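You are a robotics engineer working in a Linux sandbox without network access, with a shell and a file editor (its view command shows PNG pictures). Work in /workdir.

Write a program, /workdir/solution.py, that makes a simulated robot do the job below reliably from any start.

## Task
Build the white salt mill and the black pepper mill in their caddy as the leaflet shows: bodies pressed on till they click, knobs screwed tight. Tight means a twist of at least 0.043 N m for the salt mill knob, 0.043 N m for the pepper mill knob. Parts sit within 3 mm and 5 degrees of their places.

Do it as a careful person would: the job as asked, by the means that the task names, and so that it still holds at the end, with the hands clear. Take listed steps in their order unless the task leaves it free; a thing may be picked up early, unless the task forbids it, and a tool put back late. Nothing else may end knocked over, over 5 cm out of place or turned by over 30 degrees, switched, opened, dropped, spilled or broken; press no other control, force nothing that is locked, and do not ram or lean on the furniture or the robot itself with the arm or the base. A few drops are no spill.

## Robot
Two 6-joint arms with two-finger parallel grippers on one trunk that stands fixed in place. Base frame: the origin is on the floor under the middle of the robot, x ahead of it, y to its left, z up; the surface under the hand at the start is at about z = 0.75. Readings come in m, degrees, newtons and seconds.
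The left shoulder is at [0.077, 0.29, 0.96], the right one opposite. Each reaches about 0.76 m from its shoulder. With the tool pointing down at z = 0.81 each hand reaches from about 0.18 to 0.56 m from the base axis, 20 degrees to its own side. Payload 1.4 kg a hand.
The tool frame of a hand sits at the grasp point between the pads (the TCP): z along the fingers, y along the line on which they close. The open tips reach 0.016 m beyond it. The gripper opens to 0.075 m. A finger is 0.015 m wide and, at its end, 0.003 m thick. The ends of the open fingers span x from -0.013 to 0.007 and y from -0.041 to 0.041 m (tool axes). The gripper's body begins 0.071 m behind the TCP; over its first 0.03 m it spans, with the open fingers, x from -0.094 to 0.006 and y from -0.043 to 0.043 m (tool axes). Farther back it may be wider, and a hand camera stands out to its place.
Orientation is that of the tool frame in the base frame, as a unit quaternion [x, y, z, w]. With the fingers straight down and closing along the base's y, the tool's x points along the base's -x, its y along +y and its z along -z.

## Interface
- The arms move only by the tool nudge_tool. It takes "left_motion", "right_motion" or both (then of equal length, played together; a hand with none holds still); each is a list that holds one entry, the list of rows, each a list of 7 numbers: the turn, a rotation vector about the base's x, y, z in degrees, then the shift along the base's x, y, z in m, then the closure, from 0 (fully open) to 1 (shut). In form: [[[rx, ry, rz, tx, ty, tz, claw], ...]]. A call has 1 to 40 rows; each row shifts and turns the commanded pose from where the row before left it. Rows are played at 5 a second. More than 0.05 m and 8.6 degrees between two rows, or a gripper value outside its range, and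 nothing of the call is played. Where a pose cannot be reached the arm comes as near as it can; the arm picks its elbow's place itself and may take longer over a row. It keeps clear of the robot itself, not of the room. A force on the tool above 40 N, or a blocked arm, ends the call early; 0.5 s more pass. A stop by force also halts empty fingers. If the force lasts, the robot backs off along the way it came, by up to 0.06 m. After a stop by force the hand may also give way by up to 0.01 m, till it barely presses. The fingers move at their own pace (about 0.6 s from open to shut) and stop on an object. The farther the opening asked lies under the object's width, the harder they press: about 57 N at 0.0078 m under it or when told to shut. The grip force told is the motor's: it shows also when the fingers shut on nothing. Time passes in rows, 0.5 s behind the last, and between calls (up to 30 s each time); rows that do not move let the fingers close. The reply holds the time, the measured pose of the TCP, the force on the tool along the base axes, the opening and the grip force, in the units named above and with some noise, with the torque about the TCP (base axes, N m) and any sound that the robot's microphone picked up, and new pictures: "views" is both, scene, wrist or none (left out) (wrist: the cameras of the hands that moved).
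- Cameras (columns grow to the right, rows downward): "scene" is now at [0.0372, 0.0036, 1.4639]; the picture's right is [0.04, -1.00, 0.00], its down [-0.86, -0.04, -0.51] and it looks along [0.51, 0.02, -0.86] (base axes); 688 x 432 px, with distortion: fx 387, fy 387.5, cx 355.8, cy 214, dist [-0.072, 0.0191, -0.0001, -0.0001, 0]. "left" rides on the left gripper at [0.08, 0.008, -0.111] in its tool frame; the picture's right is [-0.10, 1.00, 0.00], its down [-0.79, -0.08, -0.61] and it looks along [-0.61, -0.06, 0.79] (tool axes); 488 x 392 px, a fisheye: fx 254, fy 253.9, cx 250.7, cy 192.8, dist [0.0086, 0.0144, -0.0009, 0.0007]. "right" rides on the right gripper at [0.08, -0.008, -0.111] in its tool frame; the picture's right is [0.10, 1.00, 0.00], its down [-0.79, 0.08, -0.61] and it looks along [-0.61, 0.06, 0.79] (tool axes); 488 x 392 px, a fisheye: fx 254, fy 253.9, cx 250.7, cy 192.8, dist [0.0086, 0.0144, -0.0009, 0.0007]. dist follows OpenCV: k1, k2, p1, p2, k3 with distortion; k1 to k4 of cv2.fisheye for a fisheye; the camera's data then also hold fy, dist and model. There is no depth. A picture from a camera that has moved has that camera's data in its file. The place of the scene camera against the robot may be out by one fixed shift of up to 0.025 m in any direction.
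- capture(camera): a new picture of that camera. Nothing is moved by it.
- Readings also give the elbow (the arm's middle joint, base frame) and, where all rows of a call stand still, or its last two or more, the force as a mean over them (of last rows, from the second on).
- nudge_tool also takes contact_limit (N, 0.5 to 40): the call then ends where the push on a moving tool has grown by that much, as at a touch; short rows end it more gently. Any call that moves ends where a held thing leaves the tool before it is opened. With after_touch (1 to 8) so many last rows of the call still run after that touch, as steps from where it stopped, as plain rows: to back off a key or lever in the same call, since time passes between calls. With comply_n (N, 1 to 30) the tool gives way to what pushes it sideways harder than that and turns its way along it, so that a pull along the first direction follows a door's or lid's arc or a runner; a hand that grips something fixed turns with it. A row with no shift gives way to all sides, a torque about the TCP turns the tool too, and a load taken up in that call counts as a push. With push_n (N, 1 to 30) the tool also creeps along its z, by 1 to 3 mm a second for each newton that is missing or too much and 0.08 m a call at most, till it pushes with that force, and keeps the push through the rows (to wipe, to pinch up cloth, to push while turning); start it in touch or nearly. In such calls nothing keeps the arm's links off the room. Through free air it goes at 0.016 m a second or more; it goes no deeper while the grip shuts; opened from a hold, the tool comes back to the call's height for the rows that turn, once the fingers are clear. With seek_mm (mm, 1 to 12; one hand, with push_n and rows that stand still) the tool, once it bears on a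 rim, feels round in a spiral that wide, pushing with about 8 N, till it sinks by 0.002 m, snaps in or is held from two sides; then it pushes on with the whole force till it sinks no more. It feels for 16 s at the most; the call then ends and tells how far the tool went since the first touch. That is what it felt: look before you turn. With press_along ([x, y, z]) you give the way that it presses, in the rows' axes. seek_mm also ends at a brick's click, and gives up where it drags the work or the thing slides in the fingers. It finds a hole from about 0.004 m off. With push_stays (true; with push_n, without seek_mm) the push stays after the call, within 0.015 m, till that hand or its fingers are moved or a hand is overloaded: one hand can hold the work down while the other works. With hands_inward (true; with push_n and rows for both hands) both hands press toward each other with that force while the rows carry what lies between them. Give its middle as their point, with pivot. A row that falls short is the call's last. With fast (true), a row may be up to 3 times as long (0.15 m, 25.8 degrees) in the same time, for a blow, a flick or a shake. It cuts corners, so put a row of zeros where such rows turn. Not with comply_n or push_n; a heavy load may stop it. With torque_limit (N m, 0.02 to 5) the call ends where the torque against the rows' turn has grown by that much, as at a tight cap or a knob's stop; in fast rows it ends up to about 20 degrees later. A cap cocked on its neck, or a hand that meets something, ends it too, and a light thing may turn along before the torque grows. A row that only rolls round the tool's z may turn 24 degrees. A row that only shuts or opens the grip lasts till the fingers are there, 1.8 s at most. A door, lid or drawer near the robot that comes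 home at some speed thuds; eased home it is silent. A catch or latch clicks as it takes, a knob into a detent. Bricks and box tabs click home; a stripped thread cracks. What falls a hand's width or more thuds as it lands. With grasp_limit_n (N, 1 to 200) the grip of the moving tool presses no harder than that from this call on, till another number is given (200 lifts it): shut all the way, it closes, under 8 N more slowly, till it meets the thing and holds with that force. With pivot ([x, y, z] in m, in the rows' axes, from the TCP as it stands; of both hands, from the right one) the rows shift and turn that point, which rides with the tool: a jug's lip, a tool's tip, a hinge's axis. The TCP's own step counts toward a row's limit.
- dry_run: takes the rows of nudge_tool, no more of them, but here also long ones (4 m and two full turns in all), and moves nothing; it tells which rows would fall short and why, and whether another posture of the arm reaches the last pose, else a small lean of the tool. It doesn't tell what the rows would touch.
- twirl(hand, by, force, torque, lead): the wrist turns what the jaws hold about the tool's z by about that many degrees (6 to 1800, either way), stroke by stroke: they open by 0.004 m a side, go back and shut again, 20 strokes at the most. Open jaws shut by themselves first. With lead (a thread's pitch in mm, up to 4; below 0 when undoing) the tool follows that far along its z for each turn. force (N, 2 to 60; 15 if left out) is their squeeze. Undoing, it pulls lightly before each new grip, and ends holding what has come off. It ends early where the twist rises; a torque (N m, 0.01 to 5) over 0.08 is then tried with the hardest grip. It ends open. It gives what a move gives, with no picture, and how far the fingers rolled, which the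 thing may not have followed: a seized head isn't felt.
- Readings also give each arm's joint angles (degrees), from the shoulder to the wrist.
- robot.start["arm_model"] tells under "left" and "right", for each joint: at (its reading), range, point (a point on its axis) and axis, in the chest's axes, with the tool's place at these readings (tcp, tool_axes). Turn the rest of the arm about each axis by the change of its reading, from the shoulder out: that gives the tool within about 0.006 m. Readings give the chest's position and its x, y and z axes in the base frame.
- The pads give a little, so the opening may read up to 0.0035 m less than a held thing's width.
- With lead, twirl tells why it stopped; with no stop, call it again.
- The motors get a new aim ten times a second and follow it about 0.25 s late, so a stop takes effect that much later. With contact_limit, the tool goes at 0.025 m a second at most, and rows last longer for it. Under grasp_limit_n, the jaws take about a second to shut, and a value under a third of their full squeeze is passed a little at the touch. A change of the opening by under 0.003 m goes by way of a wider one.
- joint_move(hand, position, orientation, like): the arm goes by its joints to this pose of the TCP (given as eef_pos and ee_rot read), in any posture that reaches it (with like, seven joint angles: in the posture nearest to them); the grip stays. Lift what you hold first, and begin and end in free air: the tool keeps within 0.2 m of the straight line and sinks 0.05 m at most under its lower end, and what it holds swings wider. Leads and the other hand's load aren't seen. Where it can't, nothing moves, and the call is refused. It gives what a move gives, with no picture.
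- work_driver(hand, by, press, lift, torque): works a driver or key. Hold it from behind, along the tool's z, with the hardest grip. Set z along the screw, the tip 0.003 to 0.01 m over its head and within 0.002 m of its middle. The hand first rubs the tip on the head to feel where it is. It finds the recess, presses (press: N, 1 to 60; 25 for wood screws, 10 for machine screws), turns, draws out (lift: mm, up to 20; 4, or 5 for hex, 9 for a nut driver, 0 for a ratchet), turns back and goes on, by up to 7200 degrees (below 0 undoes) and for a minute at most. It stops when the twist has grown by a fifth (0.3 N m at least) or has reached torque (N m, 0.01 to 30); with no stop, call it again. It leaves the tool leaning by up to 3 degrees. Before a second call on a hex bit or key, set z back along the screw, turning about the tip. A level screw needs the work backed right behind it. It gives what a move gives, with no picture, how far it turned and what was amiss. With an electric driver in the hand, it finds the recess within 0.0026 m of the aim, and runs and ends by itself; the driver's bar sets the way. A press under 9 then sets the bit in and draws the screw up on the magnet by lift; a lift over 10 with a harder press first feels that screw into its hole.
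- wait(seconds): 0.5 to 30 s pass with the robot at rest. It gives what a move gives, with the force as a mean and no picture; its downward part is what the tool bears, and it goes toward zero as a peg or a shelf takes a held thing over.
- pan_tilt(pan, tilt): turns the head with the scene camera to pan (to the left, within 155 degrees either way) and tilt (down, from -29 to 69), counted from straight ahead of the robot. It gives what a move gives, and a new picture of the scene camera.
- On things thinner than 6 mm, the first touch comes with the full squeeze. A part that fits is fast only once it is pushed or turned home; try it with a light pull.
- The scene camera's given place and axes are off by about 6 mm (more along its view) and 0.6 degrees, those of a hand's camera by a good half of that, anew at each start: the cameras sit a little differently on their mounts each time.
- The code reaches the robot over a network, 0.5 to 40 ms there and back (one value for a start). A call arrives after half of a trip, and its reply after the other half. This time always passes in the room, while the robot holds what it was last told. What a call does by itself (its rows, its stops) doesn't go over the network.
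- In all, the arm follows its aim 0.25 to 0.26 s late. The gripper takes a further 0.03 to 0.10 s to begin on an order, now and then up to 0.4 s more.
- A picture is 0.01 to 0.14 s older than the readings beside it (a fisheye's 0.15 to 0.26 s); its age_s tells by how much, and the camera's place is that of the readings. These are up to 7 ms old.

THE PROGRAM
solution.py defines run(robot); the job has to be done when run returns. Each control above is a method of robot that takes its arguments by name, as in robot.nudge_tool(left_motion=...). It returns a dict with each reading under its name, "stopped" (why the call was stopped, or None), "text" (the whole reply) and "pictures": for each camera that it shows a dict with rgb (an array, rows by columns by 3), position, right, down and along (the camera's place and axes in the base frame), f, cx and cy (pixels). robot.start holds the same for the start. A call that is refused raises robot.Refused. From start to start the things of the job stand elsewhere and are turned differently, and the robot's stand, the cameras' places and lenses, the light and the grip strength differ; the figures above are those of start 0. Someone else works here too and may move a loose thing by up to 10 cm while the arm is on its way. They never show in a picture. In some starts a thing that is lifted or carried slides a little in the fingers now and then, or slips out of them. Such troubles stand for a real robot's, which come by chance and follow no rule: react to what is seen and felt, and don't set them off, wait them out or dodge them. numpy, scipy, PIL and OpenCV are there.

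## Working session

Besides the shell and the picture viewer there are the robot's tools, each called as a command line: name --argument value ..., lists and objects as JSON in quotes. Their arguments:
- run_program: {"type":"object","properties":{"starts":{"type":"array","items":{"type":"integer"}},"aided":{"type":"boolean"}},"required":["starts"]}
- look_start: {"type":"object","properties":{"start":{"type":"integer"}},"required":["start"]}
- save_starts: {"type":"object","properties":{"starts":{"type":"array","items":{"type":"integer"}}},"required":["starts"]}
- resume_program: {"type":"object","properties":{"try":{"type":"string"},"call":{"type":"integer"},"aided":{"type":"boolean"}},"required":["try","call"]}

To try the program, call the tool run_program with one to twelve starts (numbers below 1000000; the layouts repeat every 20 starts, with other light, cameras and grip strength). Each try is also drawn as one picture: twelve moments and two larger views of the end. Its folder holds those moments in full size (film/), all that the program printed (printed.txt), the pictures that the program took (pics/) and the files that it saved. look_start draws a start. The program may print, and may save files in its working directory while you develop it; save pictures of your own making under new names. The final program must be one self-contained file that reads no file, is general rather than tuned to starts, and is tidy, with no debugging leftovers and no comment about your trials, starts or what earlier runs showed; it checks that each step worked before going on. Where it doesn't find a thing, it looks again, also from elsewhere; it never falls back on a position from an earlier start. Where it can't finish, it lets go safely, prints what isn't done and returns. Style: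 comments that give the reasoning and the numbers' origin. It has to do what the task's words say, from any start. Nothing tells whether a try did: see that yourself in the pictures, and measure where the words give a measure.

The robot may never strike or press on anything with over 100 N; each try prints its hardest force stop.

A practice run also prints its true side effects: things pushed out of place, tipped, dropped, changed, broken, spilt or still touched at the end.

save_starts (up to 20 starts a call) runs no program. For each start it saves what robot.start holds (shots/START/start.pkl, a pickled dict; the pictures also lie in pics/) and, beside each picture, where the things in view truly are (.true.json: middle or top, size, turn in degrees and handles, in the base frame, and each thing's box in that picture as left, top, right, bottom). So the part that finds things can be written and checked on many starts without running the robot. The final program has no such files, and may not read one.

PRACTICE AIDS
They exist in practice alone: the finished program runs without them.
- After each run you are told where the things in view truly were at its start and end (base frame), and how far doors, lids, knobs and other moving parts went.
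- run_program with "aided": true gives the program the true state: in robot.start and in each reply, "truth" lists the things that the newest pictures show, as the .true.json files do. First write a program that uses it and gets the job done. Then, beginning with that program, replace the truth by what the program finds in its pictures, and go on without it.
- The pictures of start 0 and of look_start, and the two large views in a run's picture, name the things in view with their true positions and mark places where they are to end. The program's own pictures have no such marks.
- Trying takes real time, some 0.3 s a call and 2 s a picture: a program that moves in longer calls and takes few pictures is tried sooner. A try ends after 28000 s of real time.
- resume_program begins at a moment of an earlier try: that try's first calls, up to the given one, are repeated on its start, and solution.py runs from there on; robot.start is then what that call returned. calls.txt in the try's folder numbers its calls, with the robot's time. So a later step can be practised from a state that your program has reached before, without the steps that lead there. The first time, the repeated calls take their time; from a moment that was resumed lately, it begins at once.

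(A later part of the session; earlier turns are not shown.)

```bash
cd /workdir; cat src/p3_view.py src/p5_find.py; cat dev/lab.py dev/exp15.py
```

```text
# ---------------------------------------------------------------- what is believed

class Belief:
    """A Kalman filter's state: small corrections to every uncertain quantity, and their covariance."""

    def __init__(self):
        self.x, self.P = np.zeros(0), np.zeros((0, 0))

    def add(self, spread):
        n = len(spread)
        self.x, self.P = np.pad(self.x, (0, n)), np.pad(self.P, (0, n))
        block = slice(len(self.x) - n, len(self.x))
        self.forget(block, spread)
        return block

    def forget(self, block, spread):
        self.x[block] = self.P[block, :] = self.P[:, block] = 0
        self.loosen(block, spread)

    def loosen(self, block, spread):
        self.P[block, block] += np.diag(np.square(spread))

    def confirm(self, A):
        """A measurement A @ state, with unit noise, came out as expected."""
        AP = A @ self.P
        self.P -= AP.T @ np.linalg.solve(AP @ A.T + np.eye(len(A)), AP)

    def fade(self, block, kept, spread):
        self.x[block] *= kept
        self.P[block, :] *= kept
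        self.P[:, block] *= kept
        self.loosen(block, spread * np.sqrt(1 - kept ** 2))


def spread(shift, tilt):
    """Standard deviations of a pose, from mm and degrees (one number or three of each)."""
    return np.r_[np.ones(3) * shift * MM, np.ones(3) * tilt * DEG]


class Frame:
    """An uncertain pose that rides on a parent frame, or on the room where that is None."""

    def __init__(self, belief, parent=None, p=np.zeros(3), R=np.eye(3), doubt=np.zeros(6)):
        self.belief, self.block = belief, belief.add(doubt)
        self.parent, self.p, self.R = parent, np.array(p, float), R

    def attach(self, parent, p, R, doubt):
        self.parent, self.p, self.R = parent, np.array(p, float), R
        self.belief.forget(self.block, doubt)

    def local(self):
        x = self.belief.x[self.block]
        return self.p + x[:3], turn(x[3:]) @ self.R

    def pose(self):
        p, R = self.local()
        if self.parent is None:
            return p, R
        origin, axes = self.parent.pose()
        return origin + axes @ p, axes @ R

    def twists(self):
        """The frame's shift and turn about the room's origin for a unit of each state."""
        if self.parent is None:
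            G, axes = np.zeros((6, len(self.belief.x))), np.eye(3)
        else:
            G, axes = self.parent.twists(), self.parent.pose()[1]
        G[:, self.block] = np.block([[axes, skew(self.pose()[0]) @ axes], [0 * axes, axes]])
        return G


class Thing(Frame):
    def __init__(self, belief, kind, mill=None):
        super().__init__(belief)
        self.kind, self.mill, self.shape = kind, mill, SHAPES.get(kind)
        self.name = f"{mill} {kind}" if mill else kind
        self.found = self.home = False
        # The glossy black parts mirror the table at their edges, and so look this much smaller.
        self.gloss = 0.22 * (mill == "pepper" and kind in ("body", "head", "knob"))

    def attach(self, parent, p, R, doubt):
        super().attach(parent, p, R, doubt)
        self.found = True

    def carriers(self):
        """This thing, and the things that it stands on."""
        return [self, *self.parent.carriers()] if isinstance(self.parent, Thing) else [self]

    def known(self):
        return all(t.found for t in self.carriers())

    def pieces(self, least=0.0):
        return [placed(X, *self.pose()) for X in self.shape.pieces(least)]


# ---------------------------------------------------------------- pictures

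class View:
    """A picture with its lens; the camera's pose is a Frame, so it follows the belief."""

    def __init__(self, picture, camera):
        self.camera, self.fisheye = camera, picture["model"] == "fisheye"
        self.K = np.array([[picture["f"], 0, picture["cx"]], [0, picture["fy"], picture["cy"]], [0, 0, 1.0]])
        self.dist = np.array(picture["dist"], float)
        self.rgb = picture["rgb"]
        self.image = cv2.GaussianBlur(self.rgb.astype(np.float32), (0, 0), 0.6)
        self.height, self.width = self.rgb.shape[:2]
        self.free = np.pad(np.ones((self.height - 8, self.width - 8), np.uint8), 4)
        if self.fisheye:
            v, u = np.ogrid[:self.height, :self.width]
            self.free[np.hypot(u - self.K[0, 2], v - self.K[1, 2]) > 1.06 * self.K[0, 0]] = 0
        self.responses = {}
        self.refresh()

    def refresh(self):
        self.p, self.R = self.camera.pose()

    def project(self, X):
        c, k = (np.reshape(X, (-1, 3)) - self.p) @ self.R, self.dist
        if self.fisheye:
            r = np.hypot(c[:, 0], c[:, 1]) + 1e-12
            angle = np.arctan2(r, c[:, 2])
            scale = angle * np.polyval([*k[::-1], 1], np.minimum(angle, 1.4) ** 2) / r
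            x, y = c[:, 0] * scale, c[:, 1] * scale
        else:
            x, y = c[:, :2].T / np.maximum(c[:, 2], 0.01)
            r2 = np.minimum(x * x + y * y, 2.5)
            scale = np.polyval([k[4], k[1], k[0], 1], r2)
            x, y = (x * scale + 2 * k[2] * x * y + k[3] * (r2 + 2 * x * x),
                    y * scale + 2 * k[3] * x * y + k[2] * (r2 + 2 * y * y))
        return np.c_[self.K[0, 0] * x + self.K[0, 2], self.K[1, 1] * y + self.K[1, 2]]

    def rays(self, uv):
        undistort = cv2.fisheye.undistortPoints if self.fisheye else cv2.undistortPoints
        xy = undistort(np.array(uv, float).reshape(-1, 1, 2), self.K, self.dist).reshape(-1, 2)
        return unit(np.c_[xy, np.ones(len(xy))] @ self.R.T)

    def on_plane(self, uv, z):
        d = self.rays(uv)
        return self.p + d * ((z - self.p[2]) / np.minimum(d[:, 2], -1e-3))[:, None]

    def flow(self, X):
        """Pixels moved for a unit twist of the points: an array points x 2 x 6."""
        uv = self.project(X)
        g = np.stack([self.project(X + step) - uv for step in np.eye(3) * 1e-5], axis=2) * 1e5
        return np.concatenate([g, np.cross(X[:, None], g)], axis=2)

    def at(self, image, uv):
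        u = np.clip(uv[..., 0] + 0.5, 0, self.width - 1).astype(int)
        return image[np.clip(uv[..., 1] + 0.5, 0, self.height - 1).astype(int), u]

    def sample(self, uv):
        uv = uv.astype(np.float32)
        return cv2.remap(self.image, uv[..., 0], uv[..., 1], cv2.INTER_CUBIC, borderMode=cv2.BORDER_REPLICATE)

    def cover(self, X, margin):
        """Mark the outline of the points X, and margin pixels round it, as not to be used."""
        if ((X - self.p) @ self.R[:, 2]).max() > 0:
            hull = cv2.convexHull(np.clip(self.project(X), -4000, 4000).round().astype(np.int32))
            cv2.fillConvexPoly(self.free, hull, 0)
            cv2.polylines(self.free, [hull], True, 0, 2 * margin + 1)

    def response(self, slack):
        """For eight directions, how clearly an edge runs that way within slack pixels."""
        if slack not in self.responses:
            gx, gy = (cv2.Sobel(self.image, -1, k, 1 - k, scale=1 / 8) for k in (1, 0))
            xx, xy, yy = ((a * b).sum(axis=2) for a, b in ((gx, gx), (gx, gy), (gy, gy)))
            disc = cv2.getStructuringElement(cv2.MORPH_ELLIPSE, (2 * slack + 1,) * 2)
            maps, faint = [], 3 + 0.045 * self.image.mean(axis=2)
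            for a in np.arange(8) * np.pi / 8:
                c, s = float(np.cos(a)), float(np.sin(a))
                share = (xx * c * c + 2 * xy * c * s + yy * s * s) / (xx + yy + faint ** 2)
                maps.append(cv2.GaussianBlur(cv2.dilate(share * share * self.free, disc), (0, 0), 0.3 + slack / 2))
            self.responses[slack] = np.stack(maps)
        return self.responses[slack]

    def edge_score(self, uv, normals, slack):
        """The response at outline points; points that can't be seen get a middling value."""
        u = np.clip(uv[..., 0] + 0.5, 0, self.width - 1).astype(np.int32)
        v = np.clip(uv[..., 1] + 0.5, 0, self.height - 1).astype(np.int32)
        way = np.round(np.arctan2(normals[:, 1], normals[:, 0]) * 8 / np.pi).astype(int) % 8
        return np.where(self.free[v, u], self.response(slack)[way, v, u], 0.2)

    def steps(self, uv, normals, reach):
        """Offset along the normals to the most likely colour step, and that step's strength."""
        s = np.arange(-np.ceil(2 * reach) - 3, np.ceil(2 * reach) + 4) / 2
        colours = self.sample(uv[:, None] + s[:, None] * normals[:, None])
        slope = np.linalg.norm(colours[:, 2:] - colours[:, :-2], axis=2)
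        s, middle = s[2:-2], slope[:, 1:-1]
        peak = (middle >= slope[:, :-2]) & (middle > slope[:, 2:])
        merit = peak * np.sqrt(middle) * np.exp(-0.5 * (s / (0.8 * reach)) ** 2)
        i, j = np.arange(len(uv)), merit.argmax(axis=1)
        a, b, c = slope[i, j], slope[i, j + 1], slope[i, j + 2]
        strength = b * peak[i, j] / (4 + 0.08 * colours[i, j + 2].mean(axis=1))
        return s[j] + 0.25 * np.clip((a - c) / np.minimum(a - 2 * b + c, -1e-6), -1, 1), strength


def hidden(X, eye, solids):
    """Which points lie behind one of the solids, given as (shape, place, axes)."""
    out = np.zeros(len(X), bool)
    far = np.linalg.norm(eye - X, axis=1)
    way = (eye - X) / far[:, None]
    for shape, p, R in solids:
        x, e = (X - p) @ R, way @ R
        a = e[:, 0] ** 2 + e[:, 1] ** 2 + 1e-12
        b = (x[:, 0] * e[:, 0] + x[:, 1] * e[:, 1]) / a
        half = np.sqrt(np.maximum(b * b - (x[:, 0] ** 2 + x[:, 1] ** 2 - shape.radius ** 2) / a, 0))
        ends = np.sort(np.c_[-x[:, 2], shape.height - x[:, 2]] / (e[:, 2:] + 1e-9), axis=1)
        first = np.maximum(np.maximum(-b - half, ends[:, 0]), 0.5 * MM)
        last = np.minimum(np.minimum(half - b, ends[:, 1]), far)
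        k = np.nonzero((last > first) & ~out)[0]
        if len(k):
            s = first[k, None] + (last - first)[k, None] * np.linspace(0, 1, 28) ** 1.5
            out[k] = shape.inside(x[k, None] + s[..., None] * e[k, None]).any(axis=1)
    return out


def outline(view, shape, p, R, solids, gap=2.0):
    """The visible edge points of a shape, about gap pixels apart: in its own frame, and their
    outward normals in the picture."""
    rows = shape.edges((view.p - p) @ R)
    X = rows[:, :3] @ R.T + p
    uv = view.project(X)
    k = np.nonzero(view.at(view.free, uv))[0]
    cell = np.floor(uv[k] / gap).astype(int)
    k = k[np.unique(cell[:, 0] * 4096 + cell[:, 1], return_index=True)[1]]
    if len(k):
        k = k[~hidden(X[k], view.p, solids)]
    along, out = (view.project(X[k] + rows[k, i:i + 3] @ R.T * 1e-5) - uv[k] for i in (3, 6))
    normals = unit(along[:, ::-1] * [-1, 1])
    return rows[k, :3], normals * np.where((normals * out).sum(axis=1) < 0, -1, 1)[:, None]


class Trace:
    """One thing's outline in one picture, and what it tells about their relative pose."""

    # What the edges can't tell, in pixels: a shift common to all of them, and a swelling by
    # blur and shadow.
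    SCATTER, COMMON = 0.6, np.array([0.15, 0.15, 0.3])

    def __init__(self, view, thing, solids):
        self.view, self.thing = view, thing
        self.points, self.normals = outline(view, thing.shape, *thing.pose(), solids)
        self.support = 0.0

    def linearise(self):
        p, R = self.thing.pose()
        X = self.points @ R.T + p
        self.uv, self.flow = self.view.project(X), self.view.flow(X)
        self.G = self.thing.twists() - self.view.camera.twists()
        self.J = np.einsum("ni,nij->nj", self.normals, self.flow)

    def doubt(self):
        """How many pixels the outline may lie from where it is expected."""
        C = self.G @ self.thing.belief.P @ self.G.T
        return np.sqrt(np.einsum("nij,jk,nik->n", self.flow, C, self.flow).mean())

    def measure(self, reach):
        self.reach = reach
        self.offsets, strength = self.view.steps(self.uv, self.normals, reach)
        self.offsets += self.thing.gloss
        self.clear = np.minimum(strength, 1) ** 2
        self.swell = 0.0

    def equations(self, change):
        """Rows A, y with A @ (change of the state) = y up to unit noise; stray edges count less."""
        miss = self.offsets - self.J @ (self.G @ change) - self.swell
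        self.support = np.mean(np.sqrt(self.clear) * np.exp(-0.5 * (miss / 0.7) ** 2))
        scatter = self.SCATTER * max(1.0, self.reach / 2)
        weight = np.sqrt(self.clear / (1 + (miss / (0.3 * self.reach)) ** 2) ** 1.5) / scatter
        rows = np.c_[self.normals, np.ones(len(miss)), self.J, self.offsets] * weight[:, None]
        prior = np.pad(np.diag(1 / self.COMMON), ((0, 7), (0, 7)))
        T = np.linalg.qr(np.vstack([rows, prior]), mode="r")
        self.swell = np.linalg.solve(T[:3, :3], T[:3, 9] - T[:3, 3:9] @ (self.G @ change))[2]
        return T[3:9, 3:9] @ self.G, T[3:9, 9]


def search(belief, view, traces, rng, count=2500):
    """Move the state to where the outlines lie best on the picture's edges, by trying many
    draws from its uncertainty and then, ever more finely, round the best of them."""
    G = np.vstack([t.G for t in traces])
    values, vectors = np.linalg.eigh(G @ belief.P @ G.T)
    kept = values > 1e-12
    to_state = belief.P @ G.T @ vectors[:, kept] / np.sqrt(values[kept])
    thin = max(1, sum(len(t.uv) for t in traces) // 250)
    uv, normals = (np.vstack([getattr(t, name)[::thin] for t in traces]) for name in ("uv", "normals"))
    moves = np.vstack([t.flow[::thin].reshape(-1, 6) @ t.G @ to_state for t in traces])
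    _, sizes, modes = np.linalg.svd(moves / np.sqrt(len(uv)), full_matrices=False)
    modes, sizes = modes[sizes > 0.5], sizes[sizes > 0.5]
    moves = (moves @ modes.T).T.astype(np.float32)
    best, stride = np.zeros((1, len(sizes))), np.full(len(sizes), 1.3)
    for slack in (5, 3, 2, 1):
        if slack > 1 and sizes.max(initial=0) < 1.5 * slack:
            continue
        draws = best[rng.integers(len(best), size=count)] + stride * rng.standard_normal((count, len(sizes)))
        draws = np.vstack([best, draws])
        places = uv.astype(np.float32) + (draws.astype(np.float32) @ moves).reshape(len(draws), -1, 2)
        merit = view.edge_score(places, normals, slack).mean(axis=1) - 0.002 * (draws ** 2).sum(axis=1)
        best, stride = draws[np.argsort(-merit)[:12]], np.minimum(0.6 * slack / sizes, 0.5)
        count = 700
    belief.x += to_state @ modes.T @ best[0]
    view.refresh()


def settle(belief, view, traces, prior, reaches):
    """Gauss-Newton steps of the state toward the edges, from the prior state; returns the
    covariance that would follow."""
    for reach in reaches:
        for trace in traces:
            trace.linearise()
            trace.measure(reach)
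        change = np.zeros_like(prior)
        for _ in range(4):
            A, y = (np.concatenate(part) for part in zip(*(t.equations(change) for t in traces)))
            AP = A @ belief.P
            gain = np.linalg.solve(AP @ A.T + np.eye(len(y)), AP).T
            change = prior - belief.x + gain @ (y + A @ (belief.x - prior))
        belief.x += change
        view.refresh()
    P = belief.P - gain @ AP
    return (P + P.T) / 2


# ---------------------------------------------------------------- finding things

# Maps of the table have cells of 2 mm, and reach farther than the hands do.
CELL, CORNER, CELLS = 2 * MM, np.array([0.0, -0.8]), (480, 800)
GRID = np.dstack([CORNER + CELL * np.dstack(np.indices(CELLS)), np.full(CELLS, TABLE)])


def cell(X):
    return np.clip((X[..., :2] - CORNER) / CELL + 0.5, 0, np.subtract(CELLS, 1)).astype(np.int32)


def disc(radius):
    return cv2.getStructuringElement(cv2.MORPH_ELLIPSE, (2 * radius + 1,) * 2)


def ramp(value, low, high):
    return np.clip((value - low) / (high - low), 0, 1)


def fill(image, cells, value):
    hull = cv2.convexHull(np.ascontiguousarray(cells[:, ::-1] * 8, np.float32)).round().astype(np.int32)
    return cv2.fillConvexPoly(image, hull, value, shift=3)


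class Chart:
    """A picture laid flat on the table, and how clearly each cell shows something other than
    wood. Colours count against the wood nearby, so light, shade and cast don't matter."""

    def __init__(self, view):
        self.view, self.eye = view, view.p
        uv = view.project(GRID).reshape(*CELLS, 2)
        steep = np.linalg.norm(GRID - view.p, axis=2) < 2.2 * (view.p[2] - TABLE)
        self.seen = (view.at(view.free, uv) > 0) & steep
        red, green, blue = np.log(np.maximum(view.sample(uv), 0) + 6).transpose(2, 0, 1)
        colour = np.dstack([red - blue, green - 0.6 * red - 0.4 * blue, (red + green + blue) / 3])
        # Wood is the only warm colour that covers much of the table.
        usual = np.median(colour[self.seen & (colour[..., 0] > 0.3)], axis=0) if self.seen.any() else np.zeros(3)
        wood = self.seen & (np.abs(colour - usual) < [0.25, 0.1, 0.7]).all(axis=2)
        for _ in range(2):
            weight = np.float32(wood)[..., None]
            sums = cv2.GaussianBlur(cv2.resize(np.dstack([colour * weight, weight]), None, fx=0.25, fy=0.25,
                                               interpolation=cv2.INTER_AREA), (0, 0), 4)
            warmth, tint, light = (colour - cv2.resize((sums[..., :3] + 0.003 * usual) / (sums[..., 3:] + 0.003),
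                                                       CELLS[::-1])).transpose(2, 0, 1)
            # The kit is white, grey, steel and black; what is green or orange isn't of it.
            foreign = np.maximum(ramp(tint, 0.1, 0.25), ramp(warmth, 0.25, 0.5)) * ramp(light, -0.9, -0.6)
            self.odd = np.max([ramp(-warmth, 0.08, 0.33), ramp(-light, 0.3, 0.6), foreign], axis=0)
            wood = self.seen & (cv2.dilate(self.odd, disc(2)) < 0.2)
        self.light, self.explained = light, np.zeros(CELLS, np.uint8)
        # Nothing of the kit is 0.12 m both ways; the robot's base shows before the table's edge.
        vast = cv2.morphologyEx(np.uint8(~self.seen | (self.odd > 0.4)), cv2.MORPH_OPEN, np.ones((61, 61), np.uint8))
        self.blind = (vast > 0) | ~self.seen | (GRID[..., 0] < 0.22) | (cv2.dilate(foreign, disc(2)) > 0.6)

    def shadow(self, X):
        """Where points show in the chart, in cells."""
        reach = (self.eye[2] - TABLE) / np.maximum(self.eye[2] - X[..., 2:], 0.02)
        return (self.eye[:2] + (X[..., :2] - self.eye[:2]) * reach - CORNER) / CELL

    def explain(self, thing):
        for X in thing.pieces(0.005):
            fill(self.explained, self.shadow(X), 1)

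    def evidence(self):
        """1 for what may be a part, 0 for wood, and a half where the picture can't tell."""
        blind = self.blind | (cv2.dilate(self.explained, disc(2)) > 0)
        return np.pad(np.where(blind, 0.5, self.odd), 200, constant_values=0.5).astype(np.float32)

    def filled(self, thing):
        """How much of a thing's outline shows something."""
        inner = np.zeros(CELLS, np.uint8)
        for X in thing.pieces():
            fill(inner, self.shadow(X), 1)
        return self.evidence()[200:-200, 200:-200][inner > 0].mean() if inner.any() else 0.5

    def match(self, evidence, shape, p, R, reach):
        """Shift a shape by up to reach cells to where it covers the most evidence and has the
        least just round it. Returns the difference of the two, and the place."""
        spots = [self.shadow(placed(X, p, R)) for X in shape.pieces()]
        low = np.floor(np.vstack(spots).min(axis=0)).astype(int) - 5
        high = np.ceil(np.vstack(spots).max(axis=0)).astype(int) + 6
        if (low < reach - 200).any() or (high > np.add(CELLS, 200 - reach)).any():
            return 0.0, p
        inner = np.zeros(high - low, np.uint8)
        for spot in spots:
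            fill(inner, spot - low, 1)
        outer = cv2.dilate(inner, disc(4)) - cv2.dilate(inner, disc(1))
        window = evidence[tuple(slice(a + 200 - reach, b + 200 + reach) for a, b in zip(low, high))]
        scores = cv2.matchTemplate(window, np.float32(inner / inner.sum() - outer / outer.sum()), cv2.TM_CCORR)
        shift = np.subtract(np.unravel_index(scores.argmax(), scores.shape), reach)
        return scores.max(), p + np.r_[shift * CELL * (1 - shape.height / 2 / (self.eye[2] - TABLE)), 0]

    def sharpen(self, shape, p, R):
        """Move a shape a little to where its rims lie best on the picture's edges. Returns how
        well they do, and the pose."""
        points, normals = outline(self.view, shape, p, R, [(shape, p, R)], 1.0)
        if len(points) < 5:
            return 0.0, p, R
        places = p + np.array([(x, y, 0) for x in range(-3, 4) for y in range(-3, 4)]) * MM
        turns = [rz(a * DEG) @ R for a in range(-3, 4)] if isinstance(shape, Slab) else [R]
        uv = self.view.project(np.array([placed(points, places, axes) for axes in turns])).reshape(-1, len(points), 2)
        merits = self.view.edge_score(uv, normals, 0).mean(axis=1)
        return merits.max(), places[merits.argmax() % len(places)], turns[merits.argmax() // len(places)]

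    def lightness(self, X):
        cells = cell(self.shadow(X) * CELL + CORNER)
        return self.light[cells[..., 0], cells[..., 1]]

    def sightings(self, shape, least):
        """Poses on the table at which the shape stands out by least or more: (score, p, R)."""
        evidence, found = self.evidence(), []
        shown = (evidence * (evidence != 0.5))[200:-200, 200:-200]
        girth = min(shape.half) if isinstance(shape, Slab) else shape.radius
        if girth < 0.012:
            # A small part is a spot of its own, not much larger than itself, and not the end of something.
            _, spots, sizes, _ = cv2.connectedComponentsWithStats(cv2.dilate(np.uint8(shown > 0.25), disc(1)))
            shown = shown * (sizes[spots, 4] * CELL ** 2 < (4.6 * girth) ** 2 + 0.0003)
        mass = cv2.blur(shown, (int(1.4 * girth / CELL),) * 2)
        turns = [rz(a * DEG) for a in range(0, 180, 6)] if isinstance(shape, Slab) else [np.eye(3)]
        # A shape's outline changes slowly with its place, so one serves for a tile of 25 cells.
        for tile in np.unique(np.argwhere(mass > least) // 25, axis=0):
            p = np.r_[CORNER + (tile * 25 + 12) * CELL, TABLE]
            p[:2] += (self.eye - p)[:2] * shape.height / 2 / (self.eye[2] - TABLE)
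            score, p, R = max(((*self.match(evidence, shape, p, R, 13), R) for R in turns), key=lambda m: m[0])
            if score > 0.7 * least:
                found.append(max(((*self.match(evidence, shape, p, spin @ R, 5), spin @ R)
                                  for spin in turns[:2] + turns[-1:]), key=lambda m: m[0]))
        found.sort(key=lambda m: -m[0])
        return [(score, p, R) for k, (score, p, R) in enumerate(found)
                if score > least and mass[tuple(cell(self.shadow(p + UP * shape.height / 2) * CELL + CORNER))] > 0.2
                and all(np.linalg.norm(p - other[1]) > girth for other in found[:k])]

import pickle, time, base64, zlib, traceback
np.set_printoptions(precision=1,suppress=True,linewidth=200)
def _reg():
    import types,sys
    m=types.ModuleType(__name__);m.__dict__.update(globals());sys.modules[__name__]=m
_out=open('log.txt','w')
def say(*a): print(*a,file=_out,flush=True)
def _traced(name):
    def f(s,*a,**k):
        say('%s(%s) [%d t%.0f]'%(name,' '.join(getattr(x,'name',x) for x in a if isinstance(x,(str,Thing,Arm))),s.calls,s.reply['time']));t=time.process_time()
        r=getattr(super(Lab,s),name)(*a,**k)
        if name in('fit','tighten','run_down'): say(' done',name,'cpu %.0f'%(time.process_time()-t));s.mark(name)
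        return r
    return f
class Lab(Job):
    def __init__(s,robot):
        _reg();super().__init__(robot);s.log=[robot.start];s.calls=0;s.truth={};s.shots=[];s.scenes=[];s.springs=None;s.note(robot.start)
    def __getstate__(s): return {k:v for k,v in s.__dict__.items() if k not in('robot','log','view','reply','shots','scenes')}
    for _n in('fit','tighten','run_down','fetch','put_down','seek','feel','overview','take','carry','enter','leave','withdraw','rest','let_go','press','nod'): locals()[_n]=_traced(_n)
    def call(s,tool,**a):
        try: r=super().call(tool,**a)
        except Setback as e: say('REFUSED',tool,e);raise
        s.calls+=1;s.log.append(dict(r,tool=tool,args=a,pictures=None));s.note(r)
        extra=[l for l in r['text'].split('\n') if l and not l.startswith(('left_','right_','time','chest','head pan','left joints','right joints','pictures'))]
        if r['stopped'] or extra: say('   >>',s.calls,r['stopped'],extra)
        if 'scene' in r.get('pictures',{}): s.scenes.append(dict(call=s.calls,reply=r,pieces=[a.pieces() for a in s.arms]))
        return r
    def note(s,r):
        for t in r.get('truth',[]):
            n=t['name']
            if n=='mill spring':
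                sp=[u for u in s.things if u.kind=='spring' and u.known()]
                if len(sp)<2: continue
                n=min(sp,key=lambda u:np.linalg.norm(u.pose()[0]-t['centre'])).name
            elif n.split()[0] in('salt','pepper'): n=n.split()[0]+' '+n.split()[-1]
            elif n in('mill caddy','shaft holder'): n=n.split()[-1]
            else: continue
            old=s.truth.get(n);s.truth[n]=dict(t,call=s.calls)
            th=next((u for u in s.things if u.name==n),None)
            if old and th and not isinstance(th.parent,Arm) and (np.linalg.norm(np.subtract(old['centre'],t['centre']))>.004 or abs(old['tilt']-t['tilt'])>4):
                say('   MOVED',n,old['call'],s.calls,np.array(old['centre'])*1000,np.array(t['centre'])*1000,'tilt',old['tilt'],t['tilt'])
    def mark(s,name):
        say('MARK',name,s.calls,s.reply['time']);pickle.dump(s,open(f'state_{s.calls}.pkl','wb'))
    def report(s,e):
        say('SETBACK',s.calls,e);print('SETBACK',s.calls,str(e)[:150])
    def pin(s,view,thing,p,R):
        super().pin(view,thing,p,R);say('  found',thing.name,p*1000)
    def audit(s,chart,things):
        super().audit(chart,things);say('  audit',[t.name for t in things],'missing',[t.name for t in s.things if not t.known()])
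    def follow_slide(s,view,thing):
        p=thing.p.copy();super().follow_slide(view,thing)
        if (p!=thing.p).any(): say('  SLIDE',thing.name,(thing.p-p)*1000)
    def twist(s,arm,knob):
        r=super().twist(arm,knob);say('  twist %.3f'%r,'M',arm.moment*100,'F',arm.force,'g%.1f'%s.reply[arm.name+'_grasp_force'],'holder M',s.other(arm).moment*100);return r
    def save(s):
        for sh in s.shots: sh['free']=cv2.imencode('.png',sh['free'])[1];sh['pic']=dict(sh['pic'],rgb=None)
        pickle.dump(s.log,open('log.pkl','wb'));pickle.dump(s.shots,open('shots.pkl','wb'));pickle.dump(s.scenes,open('scenes.pkl','wb'))
    watch=None
    def surround(s,arm,thing,grip,spin,opening):
        s.watch=thing;say('surround',arm.name,thing.name,'lean %.0f yaw %.0f'%(-np.arctan2(grip[1][0,2],-grip[1][2,2])/DEG,np.arctan2(spin[1,0],spin[0,0])/DEG),'[%d]'%s.calls);return super().surround(arm,thing,grip,spin,opening)
    def see(s,a):
        p0,R0=a.pose();t0=time.process_time();sup=super().see(a);p1,R1=a.pose();t=a.held or s.watch
        say(' look',s.calls,a.name[0],(p1-p0)*1000,turn_vector(R1@R0.T)/DEG,'lag%.1f w%.1f cpu%.1f'%(a.lag()/DEG,a.opening*1000,time.process_time()-t0),' '.join('%s%s:%d'%((u.mill or '')[:1],u.kind[:2],v*100) for u,v in sup.items() if v<.4 or u is t),s.tell(t) if t else '')
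        s.shots.append(dict(call=s.calls,hand=a.name,pic=s.reply['pictures'][a.name],cam=a.camera.pose(),tool=a.pose(),opening=a.opening,things={t.name:t.pose() for t in s.things if t.known()},truth=dict(s.truth),free=s.view.free,held=a.held and a.held.name,sup={u.name:v for u,v in sup.items()}))
        return sup
    def err(s,t):
        p,R=t.pose();return (p+R[:,2]*t.shape.height/2-s.truth[t.name]['centre'])*1000
    def tell(s,t):
        if t.name not in s.truth or not t.known(): return ''
        u=s.truth[t.name];R=t.pose()[1];out='| %s'%t.name
        if u['call']!=s.calls: return out+' OLD'
        out+=' err %s tilt %d/%.1f'%(s.err(t),u['tilt'],np.arccos(min(1,R[2,2]))/DEG)
        if isinstance(t.parent,Arm):
            p,A=t.parent.pose();out+=' inhand %s'%((u['centre']-p)@A*1000)
        f=s.truth.get(t.mill+' foot')
        if t.kind!='foot' and s.part(t.mill,'foot').home and np.hypot(*np.subtract(u['centre'],f['centre'])[:2])<.02:
            out+=' rel %s'%((np.subtract(u['centre'],f['centre'])-UP*(t.shape.height-.019)/2)*1000)
        return out
    def steer(s,*a,**k):
        c=s.calls;m=super().steer(*a,**k);say('  steer',s.calls-c,m[:3]*1000,m[3:]/DEG);return m
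    def yaws(s,mill): return ' '.join('%s %d%s z%.0f t%d'%(k,s.truth[mill+' '+k]['yaw'],'' if s.truth[mill+' '+k]['call']==s.calls else '?',s.truth[mill+' '+k]['centre'][2]*1000,s.truth[mill+' '+k]['tilt']) for k in('knob','shaft','head','body','foot'))
    def swing_back(s,arm,knob):
        super().swing_back(arm,knob);say('  yaws',s.yaws(knob.mill))
    def start_strokes(s,arm,knob,stroke):
        say('strokes',arm.name,'lean %.0f first %.0f sweep %.0f'%(LEANS[stroke[0]]/DEG,stroke[1]*7.5,stroke[2]*7.5));super().start_strokes(arm,knob,stroke)
def load(robot,blob):
    _reg();s=pickle.loads(zlib.decompress(base64.b64decode(blob)));s.robot=robot;s.reply=robot.start;s.log=[];s.shots=[];s.scenes=[]
    for t in s.things: t.shape=SHAPES[t.kind]
    return s

_run=run
def run(robot):
    global Job
    box=[]
    def make(r): box.append(Exp(r));return box[0]
    Job=make
    try: _run(robot)
    except Exception as e: say(traceback.format_exc());print('FAILED',box[0].calls,repr(e)[:200])
    finally:
        box[0].save();say('END',box[0].calls,box[0].reply['time'])
class Exp(Lab): pass

class Exp(Lab):
    n=0
    def report(s,e):
        super().report(e);s.n+=1
        if s.n>8: raise RuntimeError('too many setbacks')
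    def call(s,tool,**a):
        if s.reply['time']>1750: raise RuntimeError('too long')
        return super().call(tool,**a)
```

```bash
cd /workdir; export OMP_NUM_THREADS=1; ls runs | tail -15; cat dev/seg.sh dev/vw.py; R=$(ls -d runs/*start131); dev/seg.sh $R 160 260 | cut -c1-220
```

```text
022_start118
022_start119
023_start100
024_start128
024_start129
024_start130
024_start131
024_start132
024_start133
024_start134
024_start135
024_start136
024_start137
024_start138
024_start139
#!/bin/bash
# seg.sh RUN from to
python3 - "$@" <<'P'
import sys,re,glob
f=glob.glob(f'/workdir/runs/{sys.argv[1]}*/log.txt')[0];a,b=int(sys.argv[2]),int(sys.argv[3]);c=0
for l in open(f):
    m=re.match(r' look (\d+)|.*\[(\d+)( t\d+)?\]$|   >> (\d+)',l.rstrip())
    if m: c=int(m[1] or m[2] or m[4])
    if a<=c<=b and not l.startswith(('rest(','seek(','MARK')): print(re.sub(r' +',' ',re.sub(r' cpu[\d.]+','',l.rstrip())).replace('[ ','[').replace(' ]',']')[:170])
P
# usage: vw.py RUN scale cols calls...   (-n: no overlay)
exec(open('/workdir/dev/lib.py').read())
a=[x for x in sys.argv[1:] if x!='-n'];S=Shots(a[0])
cv2.imwrite('/workdir/tmp/a.png',grid([shot_image(S.full(int(c)),float(a[1]) if '.' in a[1] else int(a[1]),'-n' not in sys.argv) for c in a[3:]],int(a[2])))Traceback (most recent call last):
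  File "<stdin>", line 2, in <module>
IndexError: list index out of range
```

```bash
cd /workdir; export OMP_NUM_THREADS=1; dev/seg.sh 024_start131 160 262; python3 dev/vw.py 024_start131 1 3 170 173 174 246 247 249
```

```text
 look 160 r [0.6 -0.4 0.4] [0. -0. -0.1] lag-0.1 w44.7 sfo:39 sbo:78 | salt body err [0.2 3.1 0.5] tilt 1/1.6 inhand [11.7 -2.9 34.9] rel [-2. -1. 20.5]
 look 161 r [-0.2 -0.4 -0.6] [-0. 0.1 -0.1] lag0.7 w44.7 sbo:73 | salt body err [-0.4 3. 0.5] tilt 0/0.2 inhand [11.2 -2.9 35.1] rel [1. 1. 13.5]
press(right) [161 t439]
 >> 162 None ['heard: snap']
leave(right) [162 t441]
let_go(right) [162 t441]
 look 164 r [-0.2 0.3 -0.] [0.1 0. 0.] lag0.2 w56.9 sbo:77 | salt body err [0.9 4.2 -0.2] tilt 0/0.0 rel [0. 0. 12.5]
 done fit cpu 12
fit(pepper body) [164 t446]
fetch(pepper body) [164 t446]
take(right pepper body) [164 t446]
surround right pepper body lean 15 yaw -15 [164]
 look 165 r [-0.8 -0.8 -0.8] [-0. 0.1 -0.1] lag0.2 w67.7 pbo:85 | pepper body err [1.6 1.9 0.] tilt 0/0.0
 look 166 r [-0.1 -1. -0.2] [-0. -0. -0.1] lag0.2 w67.7 pbo:80 | pepper body err [1.6 2. 0.] tilt 0/0.0
 steer 1 [0.7 -0.5 -0.6] [0. 0.3 -0.7]
 look 169 r [-0.4 0. -0.2] [0. 0.1 -0.] lag0.4 w45.6 pbo:88 | pepper body err [1.9 2.4 0.6] tilt 1/0.8 inhand [9.5 -2.8 36.3]
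carry(right) [169 t459]
 look 170 r [-0.5 0.1 0.1] [0. 0.1 0.1] lag0.2 w44.6 pbo:47 | pepper body err [1.4 3.7 -0.7] tilt 2/0.2 inhand [11. -2.4 34.5] rel [1. 1. 153.5]
 steer 2 [0.1 -0.7 0.2] [-0.3 0.6 -0.4]
 look 173 r [-0.3 0.2 -0.6] [0. 0.1 -0.1] lag0.3 w44.6 psp:39 pbo:52 | pepper body err [1.7 4. -0.4] tilt 3/0.3 inhand [11.5 -2.6 34.8] rel [-2. -1. 85.5]
enter(right) [173 t470]
 look 174 r [0. -0.1 0.2] [0. 0. 0.] lag0.1 w44.6 pri:39 pbo:51 | pepper body err [1.7 4. -0.5] tilt 2/0.3 inhand [11.5 -2.5 34.6] rel [-1. -2. 38.5]
 steer 2 [-0.6 -0.5 -0.8] [0.1 0.2 -1.4]
nod(right) [176 t477]
 look 177 r [-0.3 0.5 0.5] [0. -0.1 0.] lag0.7 w44.6 pbo:49 | pepper body err [1.4 3.3 -0.7] tilt 3/0.7 inhand [10.8 -2.1 34.5] rel [-1. 0. 30.5]
feel(right) [177 t478]
 look 178 r [0.1 -0.5 -0.3] [-0.1 0. -0.1] lag0.1 w44.6 sfo:39 pbo:48 | pepper body err [0.7 3.7 -0.7] tilt 2/0.3 inhand [10.5 -2.7 34.6] rel [-1. -1. 30.5]
feel(right) [178 t483]
 look 179 r [-0.3 -0.1 -0.3] [-0.1 0. 0.1] lag0.8 w44.6 pbo:47 | pepper body err [0.7 3.6 -0.5] tilt 2/0.4 inhand [10.4 -2.7 34.8] rel [0. -2. 30.5]
feel(right) [179 t488]
 look 180 r [-0. 0. -0.2] [-0. 0. 0.] lag1.0 w44.6 pbo:48 | pepper body err [1.3 3.5 -0.6] tilt 3/0.5 inhand [10.9 -2.3 34.7] rel [-2. -3. 30.5]
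nod(right) [180 t493]
 look 181 r [-0.1 -0.1 -0.1] [-0. 0. 0.] lag0.5 w44.6 sfo:39 pbo:52 | pepper body err [1.1 4. -0.4] tilt 2/0.3 inhand [11. -2.9 34.8] rel [-1. -3. 36.5]
 steer 4 [0.8 -0. 0.5] [0.6 -0.3 1.6]
nod(right) [185 t500]
 look 186 r [-0.5 1.2 0.8] [0.1 -0. 0.1] lag0.7 w44.6 pbo:49 | pepper body err [1.6 3.9 -0.8] tilt 3/0.4 inhand [11.3 -2.4 34.2] rel [-2. -1. 30.5]
feel(right) [186 t502]
 look 187 r [0. -0.6 -0.4] [-0.1 0. -0.1] lag0.5 w44.6 pbo:50 | pepper body err [0.8 4.3 -0.6] tilt 2/0.3 inhand [10.8 -3.2 34.6] rel [-3. -2. 30.5]
feel(right) [187 t507]
 look 188 r [-0.1 -0.1 -0.4] [-0. 0. -0.] lag0.8 w44.6 pbo:49 | pepper body err [0.8 3.7 -0.6] tilt 2/0.3 inhand [10.5 -2.7 34.7] rel [-3. -2. 30.5]
feel(right) [188 t512]
 look 189 r [0.2 -0.1 0.] [-0. -0. -0.] lag0.5 w44.6 pbo:50 | pepper body err [1. 4.4 -0.7] tilt 2/0.7 inhand [11. -3.3 34.4] rel [-4. -5. 30.5]
nod(right) [189 t517]
 look 190 r [-0.3 0. -0.1] [-0. 0. 0.] lag0.5 w44.6 pbo:52 | pepper body err [0.8 3.7 -0.8] tilt 1/0.7 inhand [10.4 -2.8 34.5] rel [-2. -3. 38.5]
 steer 4 [-0.4 -0.7 0.8] [0.5 -0.6 -1.5]
nod(right) [194 t525]
 look 195 r [0.1 0.2 0.5] [0. -0.1 -0.] lag0.8 w44.6 pbo:47 | pepper body err [1.5 4.2 -1.1] tilt 2/0.1 inhand [11.1 -2.9 34.] rel [-3. -2. 30.5]
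feel(right) [195 t527]
 look 196 r [0.1 -0.4 -0.3] [-0.1 0. -0.] lag0.4 w44.6 sfo:35 pbo:49 | pepper body err [0.5 4.3 -0.6] tilt 2/0.1 inhand [10.6 -3.4 34.7] rel [-2. -2. 30.5]
feel(right) [196 t531]
 look 197 r [-0.1 -0. -0.3] [-0. 0. -0.] lag0.5 w44.6 pbo:50 | pepper body err [0.3 4.7 -0.7] tilt 2/0.4 inhand [10.5 -3.8 34.5] rel [-2. -3. 30.5]
feel(right) [197 t536]
 look 198 r [0. -0.1 -0.1] [-0. 0. -0.] lag0.7 w44.6 pbo:50 | pepper body err [0.2 4.6 -0.8] tilt 3/0.7 inhand [10.4 -3.8 34.5] rel [-2. -5. 30.5]
nod(right) [198 t541]
 look 199 r [-0.1 0. -0.1] [0. 0. 0.] lag0.6 w44.6 pri:28 pbo:53 | pepper body err [0.3 4.7 -0.3] tilt 2/0.3 inhand [10.6 -3.8 34.9] rel [-2. -5. 35.5]
 steer 4 [-0.3 -0.6 0.1] [0.3 0.2 -2.3]
nod(right) [203 t549]
 look 204 r [-0.3 0.7 0.6] [0.1 -0.1 0.1] lag0.8 w44.6 pbo:49 | pepper body err [1.2 3.7 -0.8] tilt 3/0.6 inhand [10.7 -2.6 34.4] rel [-4. -3. 30.5]
feel(right) [204 t551]
 look 205 r [0.1 -0.3 -0.2] [-0.1 -0. -0.] lag0.8 w44.6 pbo:52 | pepper body err [0.6 4.6 -0.7] tilt 2/0.3 inhand [10.8 -3.6 34.5] rel [-4. -5. 30.5]
feel(right) [205 t555]
 look 206 r [-0. 0.1 -0.2] [-0. 0. 0.] lag0.4 w44.6 pbo:51 | pepper body err [1.4 4.5 -0.8] tilt 2/0.4 inhand [11.4 -3.2 34.2] rel [-5. -6. 30.5]
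feel(right) [206 t560]
 look 207 r [0. -0.1 -0.1] [-0. -0. -0.] lag0.7 w44.6 pbo:51 | pepper body err [1.4 4.4 -0.7] tilt 2/0.5 inhand [11.3 -3.1 34.3] rel [-5. -6. 30.5]
nod(right) [207 t565]
 look 208 r [-0.4 -0. -0.3] [-0. 0.1 0.] lag0.3 w44.6 pbo:53 | pepper body err [1.5 4.2 -0.3] tilt 1/0.6 inhand [11.4 -2.9 34.7] rel [-4. -5. 37.5]
 steer 2 [0.5 0.4 1.2] [0.9 -0.7 0.9]
nod(right) [210 t571]
 look 211 r [0.3 0.2 0.6] [0. -0.1 -0.] lag0.6 w44.6 pbo:49 | pepper body err [1.5 4.3 -1.2] tilt 2/0.2 inhand [11.2 -2.9 33.8] rel [-3. -3. 30.5]
feel(right) [211 t573]
 look 212 r [-0.1 -0.6 -0.4] [-0.1 0.1 -0.1] lag0.6 w44.6 pbo:50 | pepper body err [0.4 4.4 -0.6] tilt 2/0.3 inhand [10.5 -3.5 34.6] rel [-3. -3. 30.5]
feel(right) [212 t578]
 look 213 r [0. -0.1 -0.1] [-0. 0. -0.] lag0.5 w44.6 pbo:52 | pepper body err [0.2 4.8 -0.7] tilt 2/0.2 inhand [10.5 -4. 34.5] rel [-3. -4. 30.5]
feel(right) [213 t583]
 look 214 r [0.1 -0.1 -0.1] [-0. -0. -0.] lag0.1 w44.6 sfo:37 pbo:51 | pepper body err [0.9 4.4 -0.9] tilt 2/0.2 inhand [10.8 -3.3 34.2] rel [-4. -5. 30.5]
nod(right) [214 t588]
 look 215 r [-0.1 0.1 -0.] [0. 0. 0.] lag0.3 w44.6 pbo:53 | pepper body err [1.1 4.2 0.] tilt 1/0.9 inhand [11.2 -3. 35.] rel [-3. -4. 37.5]
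 steer 4 [-0.5 -0.7 0.5] [1.1 -0.8 -1.7]
nod(right) [219 t595]
 look 220 r [0.2 0.2 0.7] [0. -0.1 -0.] lag0.6 w44.6 pbo:50 | pepper body err [1. 4.1 -0.2] tilt 2/0.5 inhand [10.9 -3. 34.9] rel [-2. -2. 29.5]
feel(right) [220 t597]
 look 221 r [-0.3 -0.5 -0.5] [-0.1 0.1 0.] lag0.6 w44.6 pri:1 pbo:49 | pepper body err [0.3 5.1 -0.5] tilt 2/0.3 inhand [10.8 -4.2 34.7] rel [-1. -2. 30.5]
feel(right) [221 t602]
 look 222 r [-0.3 0.3 -0.3] [0. 0.1 0.1] lag0.5 w44.6 pri:14 pbo:51 | pepper body err [0.7 3.9 -0.7] tilt 2/0.4 inhand [10.5 -3. 34.5] rel [-1. -1. 30.5]
feel(right) [222 t607]
 look 223 r [-0.1 -0.1 -0.2] [-0. 0. -0.] lag0.7 w44.6 sfo:39 pri:2 pbo:49 | pepper body err [0.6 4.6 -0.8] tilt 2/0.5 inhand [10.7 -3.6 34.4] rel [-1. -2. 30.5]
nod(right) [223 t612]
 look 224 r [0.2 0.2 0.3] [0. -0.1 0.] lag0.3 w44.6 pri:38 pbo:55 | pepper body err [1.1 4.1 -0.7] tilt 1/0.9 inhand [10.9 -2.9 34.3] rel [1. 0. 39.5]
 steer 4 [0.6 -0.3 -0.9] [-0.2 0.5 -0.2]
nod(right) [228 t619]
 look 229 r [-0. 0.4 0.7] [0.1 -0.1 0.] lag0.7 w44.6 pbo:52 | pepper body err [0.6 4.6 -0.9] tilt 3/1.0 inhand [10.7 -3.6 34.3] rel [-3. -3. 30.5]
feel(right) [229 t621]
 look 230 r [-0.1 -0.2 -0.4] [-0. 0. -0.] lag0.2 w44.6 pbo:51 | pepper body err [0.2 4.2 -0.9] tilt 2/0.2 inhand [10.2 -3.5 34.3] rel [-4. -4. 30.5]
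feel(right) [230 t626]
 look 231 r [-0.1 0. -0.2] [-0. 0. 0.] lag0.7 w44.6 pbo:52 | pepper body err [1. 4.1 -0.8] tilt 2/0.7 inhand [10.8 -3. 34.4] rel [-6. -6. 30.5]
feel(right) [231 t631]
 look 232 r [0.1 -0.2 0.] [-0. -0. -0.] lag0.8 w44.6 pbo:53 | pepper body err [-0.1 4.6 -0.7] tilt 2/0.5 inhand [10.2 -4. 34.6] rel [-4. -6. 30.5]
nod(right) [232 t636]
 look 233 r [-0.1 -0.1 -0.1] [-0. 0. -0.] lag0.1 w44.6 pbo:54 | pepper body err [0.9 4. -0.3] tilt 1/1.0 inhand [10.8 -2.9 34.8] rel [-3. -5. 39.5]
SETBACK 233 Trying to fit the pepper body: the pepper body doesn't go in.
withdraw() [233 t638]
 look 234 r [-0.4 0.3 0.9] [0.1 -0.1 -0.] lag0.7 w44.6 pbo:53 | pepper body err [0.1 4.8 -0.1] tilt 1/0.9 inhand [10.6 -4. 35.1] rel [-3. -7. 164.5]
overview() [235 t648]
 audit ['caddy', 'holder', 'salt head', 'pepper head', 'salt knob', 'pepper knob'] missing []
fit(pepper body) [236 t648]
put_down(right) [236 t648]
carry(right) [236 t648]
 look 237 r [-1.4 -0.5 -0.4] [-0.2 0.2 0.1] lag0.3 w44.6 pbo:53 | pepper body err [-0.3 3.9 -1.] tilt 2/0.3 inhand [10.8 -2.5 34.2]
 look 238 r [-0.8 0.1 -0.3] [-0. 0.1 0.1] lag0.6 w44.6 pbo:53 | pepper body err [0.1 4.2 -0.7] tilt 2/0.2 inhand [11.3 -2.4 34.3]
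 look 239 r [-0.1 0. 0.] [-0. -0. 0.1] lag0.8 w44.6 pbo:50 | pepper body err [-0.2 3.8 -1.1] tilt 2/0.1 inhand [10.7 -2.4 34.]
let_go(right) [239 t659]
 look 241 r [1.2 1.9 -0.2] [-0. 0.1 0.] lag0.3 w64.5 pbo:70 | pepper body err [0.8 5.7 0.] tilt 0/0.0
fetch(pepper body) [241 t664]
take(right pepper body) [241 t664]
surround right pepper body lean 25 yaw 52 [241]
 look 242 r [-0.8 -0.5 -0.4] [-0. 0.1 0.] lag0.2 w68.6 pbo:77 | pepper body err [0.8 5.7 0.] tilt 0/0.0
 look 243 r [0.1 -0.1 -0.6] [0. -0. -0.1] lag0.2 w68.6 pbo:81 | pepper body err [0.8 5.7 0.] tilt 0/0.0
 steer 1 [-0.1 -0.6 0.1] [-0.1 0.1 -0.2]
 look 246 r [-1. 0. -0.2] [-0. 0.1 0.1] lag0.7 w45.1 pbo:89 | pepper body err [0.9 5. 0.2] tilt 0/0.8 inhand [16.7 -2.4 34.6]
carry(right) [246 t677]
 look 247 r [-0.3 -0.2 -0.1] [-0. 0.1 0.] lag0.4 w44.8 pri:37 pbo:33 | pepper body err [3.2 7.3 -3.7] tilt 3/0.6 inhand [17.3 -3.9 30.] rel [-2. -6. 155.5]
 steer 1 [0.7 1.1 0.9] [0.3 0.4 0.3]
 SLIDE pepper body [-1.3 0. -2.7]
 look 249 r [0.1 -0.3 -0.5] [-0.1 0. -0.] lag0.2 w44.8 pbo:58 | pepper body err [6.4 9.5 -2.9] tilt 3/1.9 inhand [17.9 -3.5 29.3] rel [-3. -5. 89.5]
enter(right) [249 t686]
 look 250 r [-0.5 -0.2 -0.4] [-0.1 0.1 0.] lag0.1 w44.8 pri:9 pbo:59 | pepper body err [6.3 9.9 -2.3] tilt 1/0.4 inhand [17.9 -3.9 29.7] rel [-7. -7. 38.5]
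 steer 1 [-0. -0.4 -0.1] [0.2 0. -0.2]
nod(right) [251 t691]
 look 252 r [0. 0.6 0.5] [0.1 -0.1 0.] lag0.3 w44.8 pfo:36 pbo:60 | pepper body err [5.9 10.1 -2.8] tilt 2/1.2 inhand [17.6 -4.2 29.5] rel [-6. -7. 30.5]
feel(right) [252 t693]
 look 253 r [0. -0.2 -0.1] [-0. 0. -0.1] lag0.2 w44.8 pbo:60 | pepper body err [6.1 10.3 -2.7] tilt 2/0.8 inhand [17.9 -4.2 29.3] rel [-8. -9. 30.5]
feel(right) [253 t698]
 look 254 r [-0.2 0.1 -0.2] [-0. 0. 0.] lag0.7 w44.8 pbo:60 | pepper body err [5.7 9.4 -2.4] tilt 2/1.2 inhand [17.3 -3.9 30.1] rel [-7. -9. 30.5]
feel(right) [254 t703]
 look 255 r [0.2 -0.5 0.] [-0.1 -0. -0.1] lag0.4 w44.8 pbo:59 | pepper body err [5.5 10.2 -2.6] tilt 2/1.0 inhand [17.5 -4.6 29.7] rel [-6. -10. 30.5]
nod(right) [255 t708]
 look 256 r [-0.1 -0.1 -0.1] [-0. 0. -0.] lag0.5 w44.8 pri:7 pbo:58 | pepper body err [5.8 10.1 -1.9] tilt 1/0.3 inhand [17.8 -4.3 30.1] rel [-5. -9. 37.5]
 steer 2 [0.2 0. 0.8] [1.2 -0.3 -2.6]
nod(right) [258 t713]
 look 259 r [-0.3 0.4 0.5] [0. -0. 0.] lag0.4 w44.8 pbo:60 | pepper body err [6.4 10.1 -2.7] tilt 2/0.8 inhand [17.8 -4.3 29.3] rel [-6. -7. 30.5]
feel(right) [259 t715]
 look 260 r [-0.3 0.2 -0.6] [-0. 0.1 0.1] lag0.5 w44.8 pbo:59 | pepper body err [5.9 9.5 -2.4] tilt 2/0.8 inhand [17.4 -3.8 29.9] rel [-6. -7. 30.5]
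feel(right) [260 t720]
 look 261 r [0.2 -0.2 -0.1] [-0. -0. -0.] lag0.4 w44.6 pbo:46 | pepper body err [7.4 11.5 -2.1] tilt 3/0.6 inhand [19.6 -4.5 29.1] rel [-6. -9. 30.5]
feel(right) [261 t724]
 look 262 r [-0.1 -0.1 -0.1] [-0. 0. 0.] lag0.6 w44.6 pbo:47 | pepper body err [7.7 10.8 -2.] tilt 4/1.1 inhand [19.7 -3.7 29.4] rel [-8. -9. 30.5]
nod(right) [262 t728]
```

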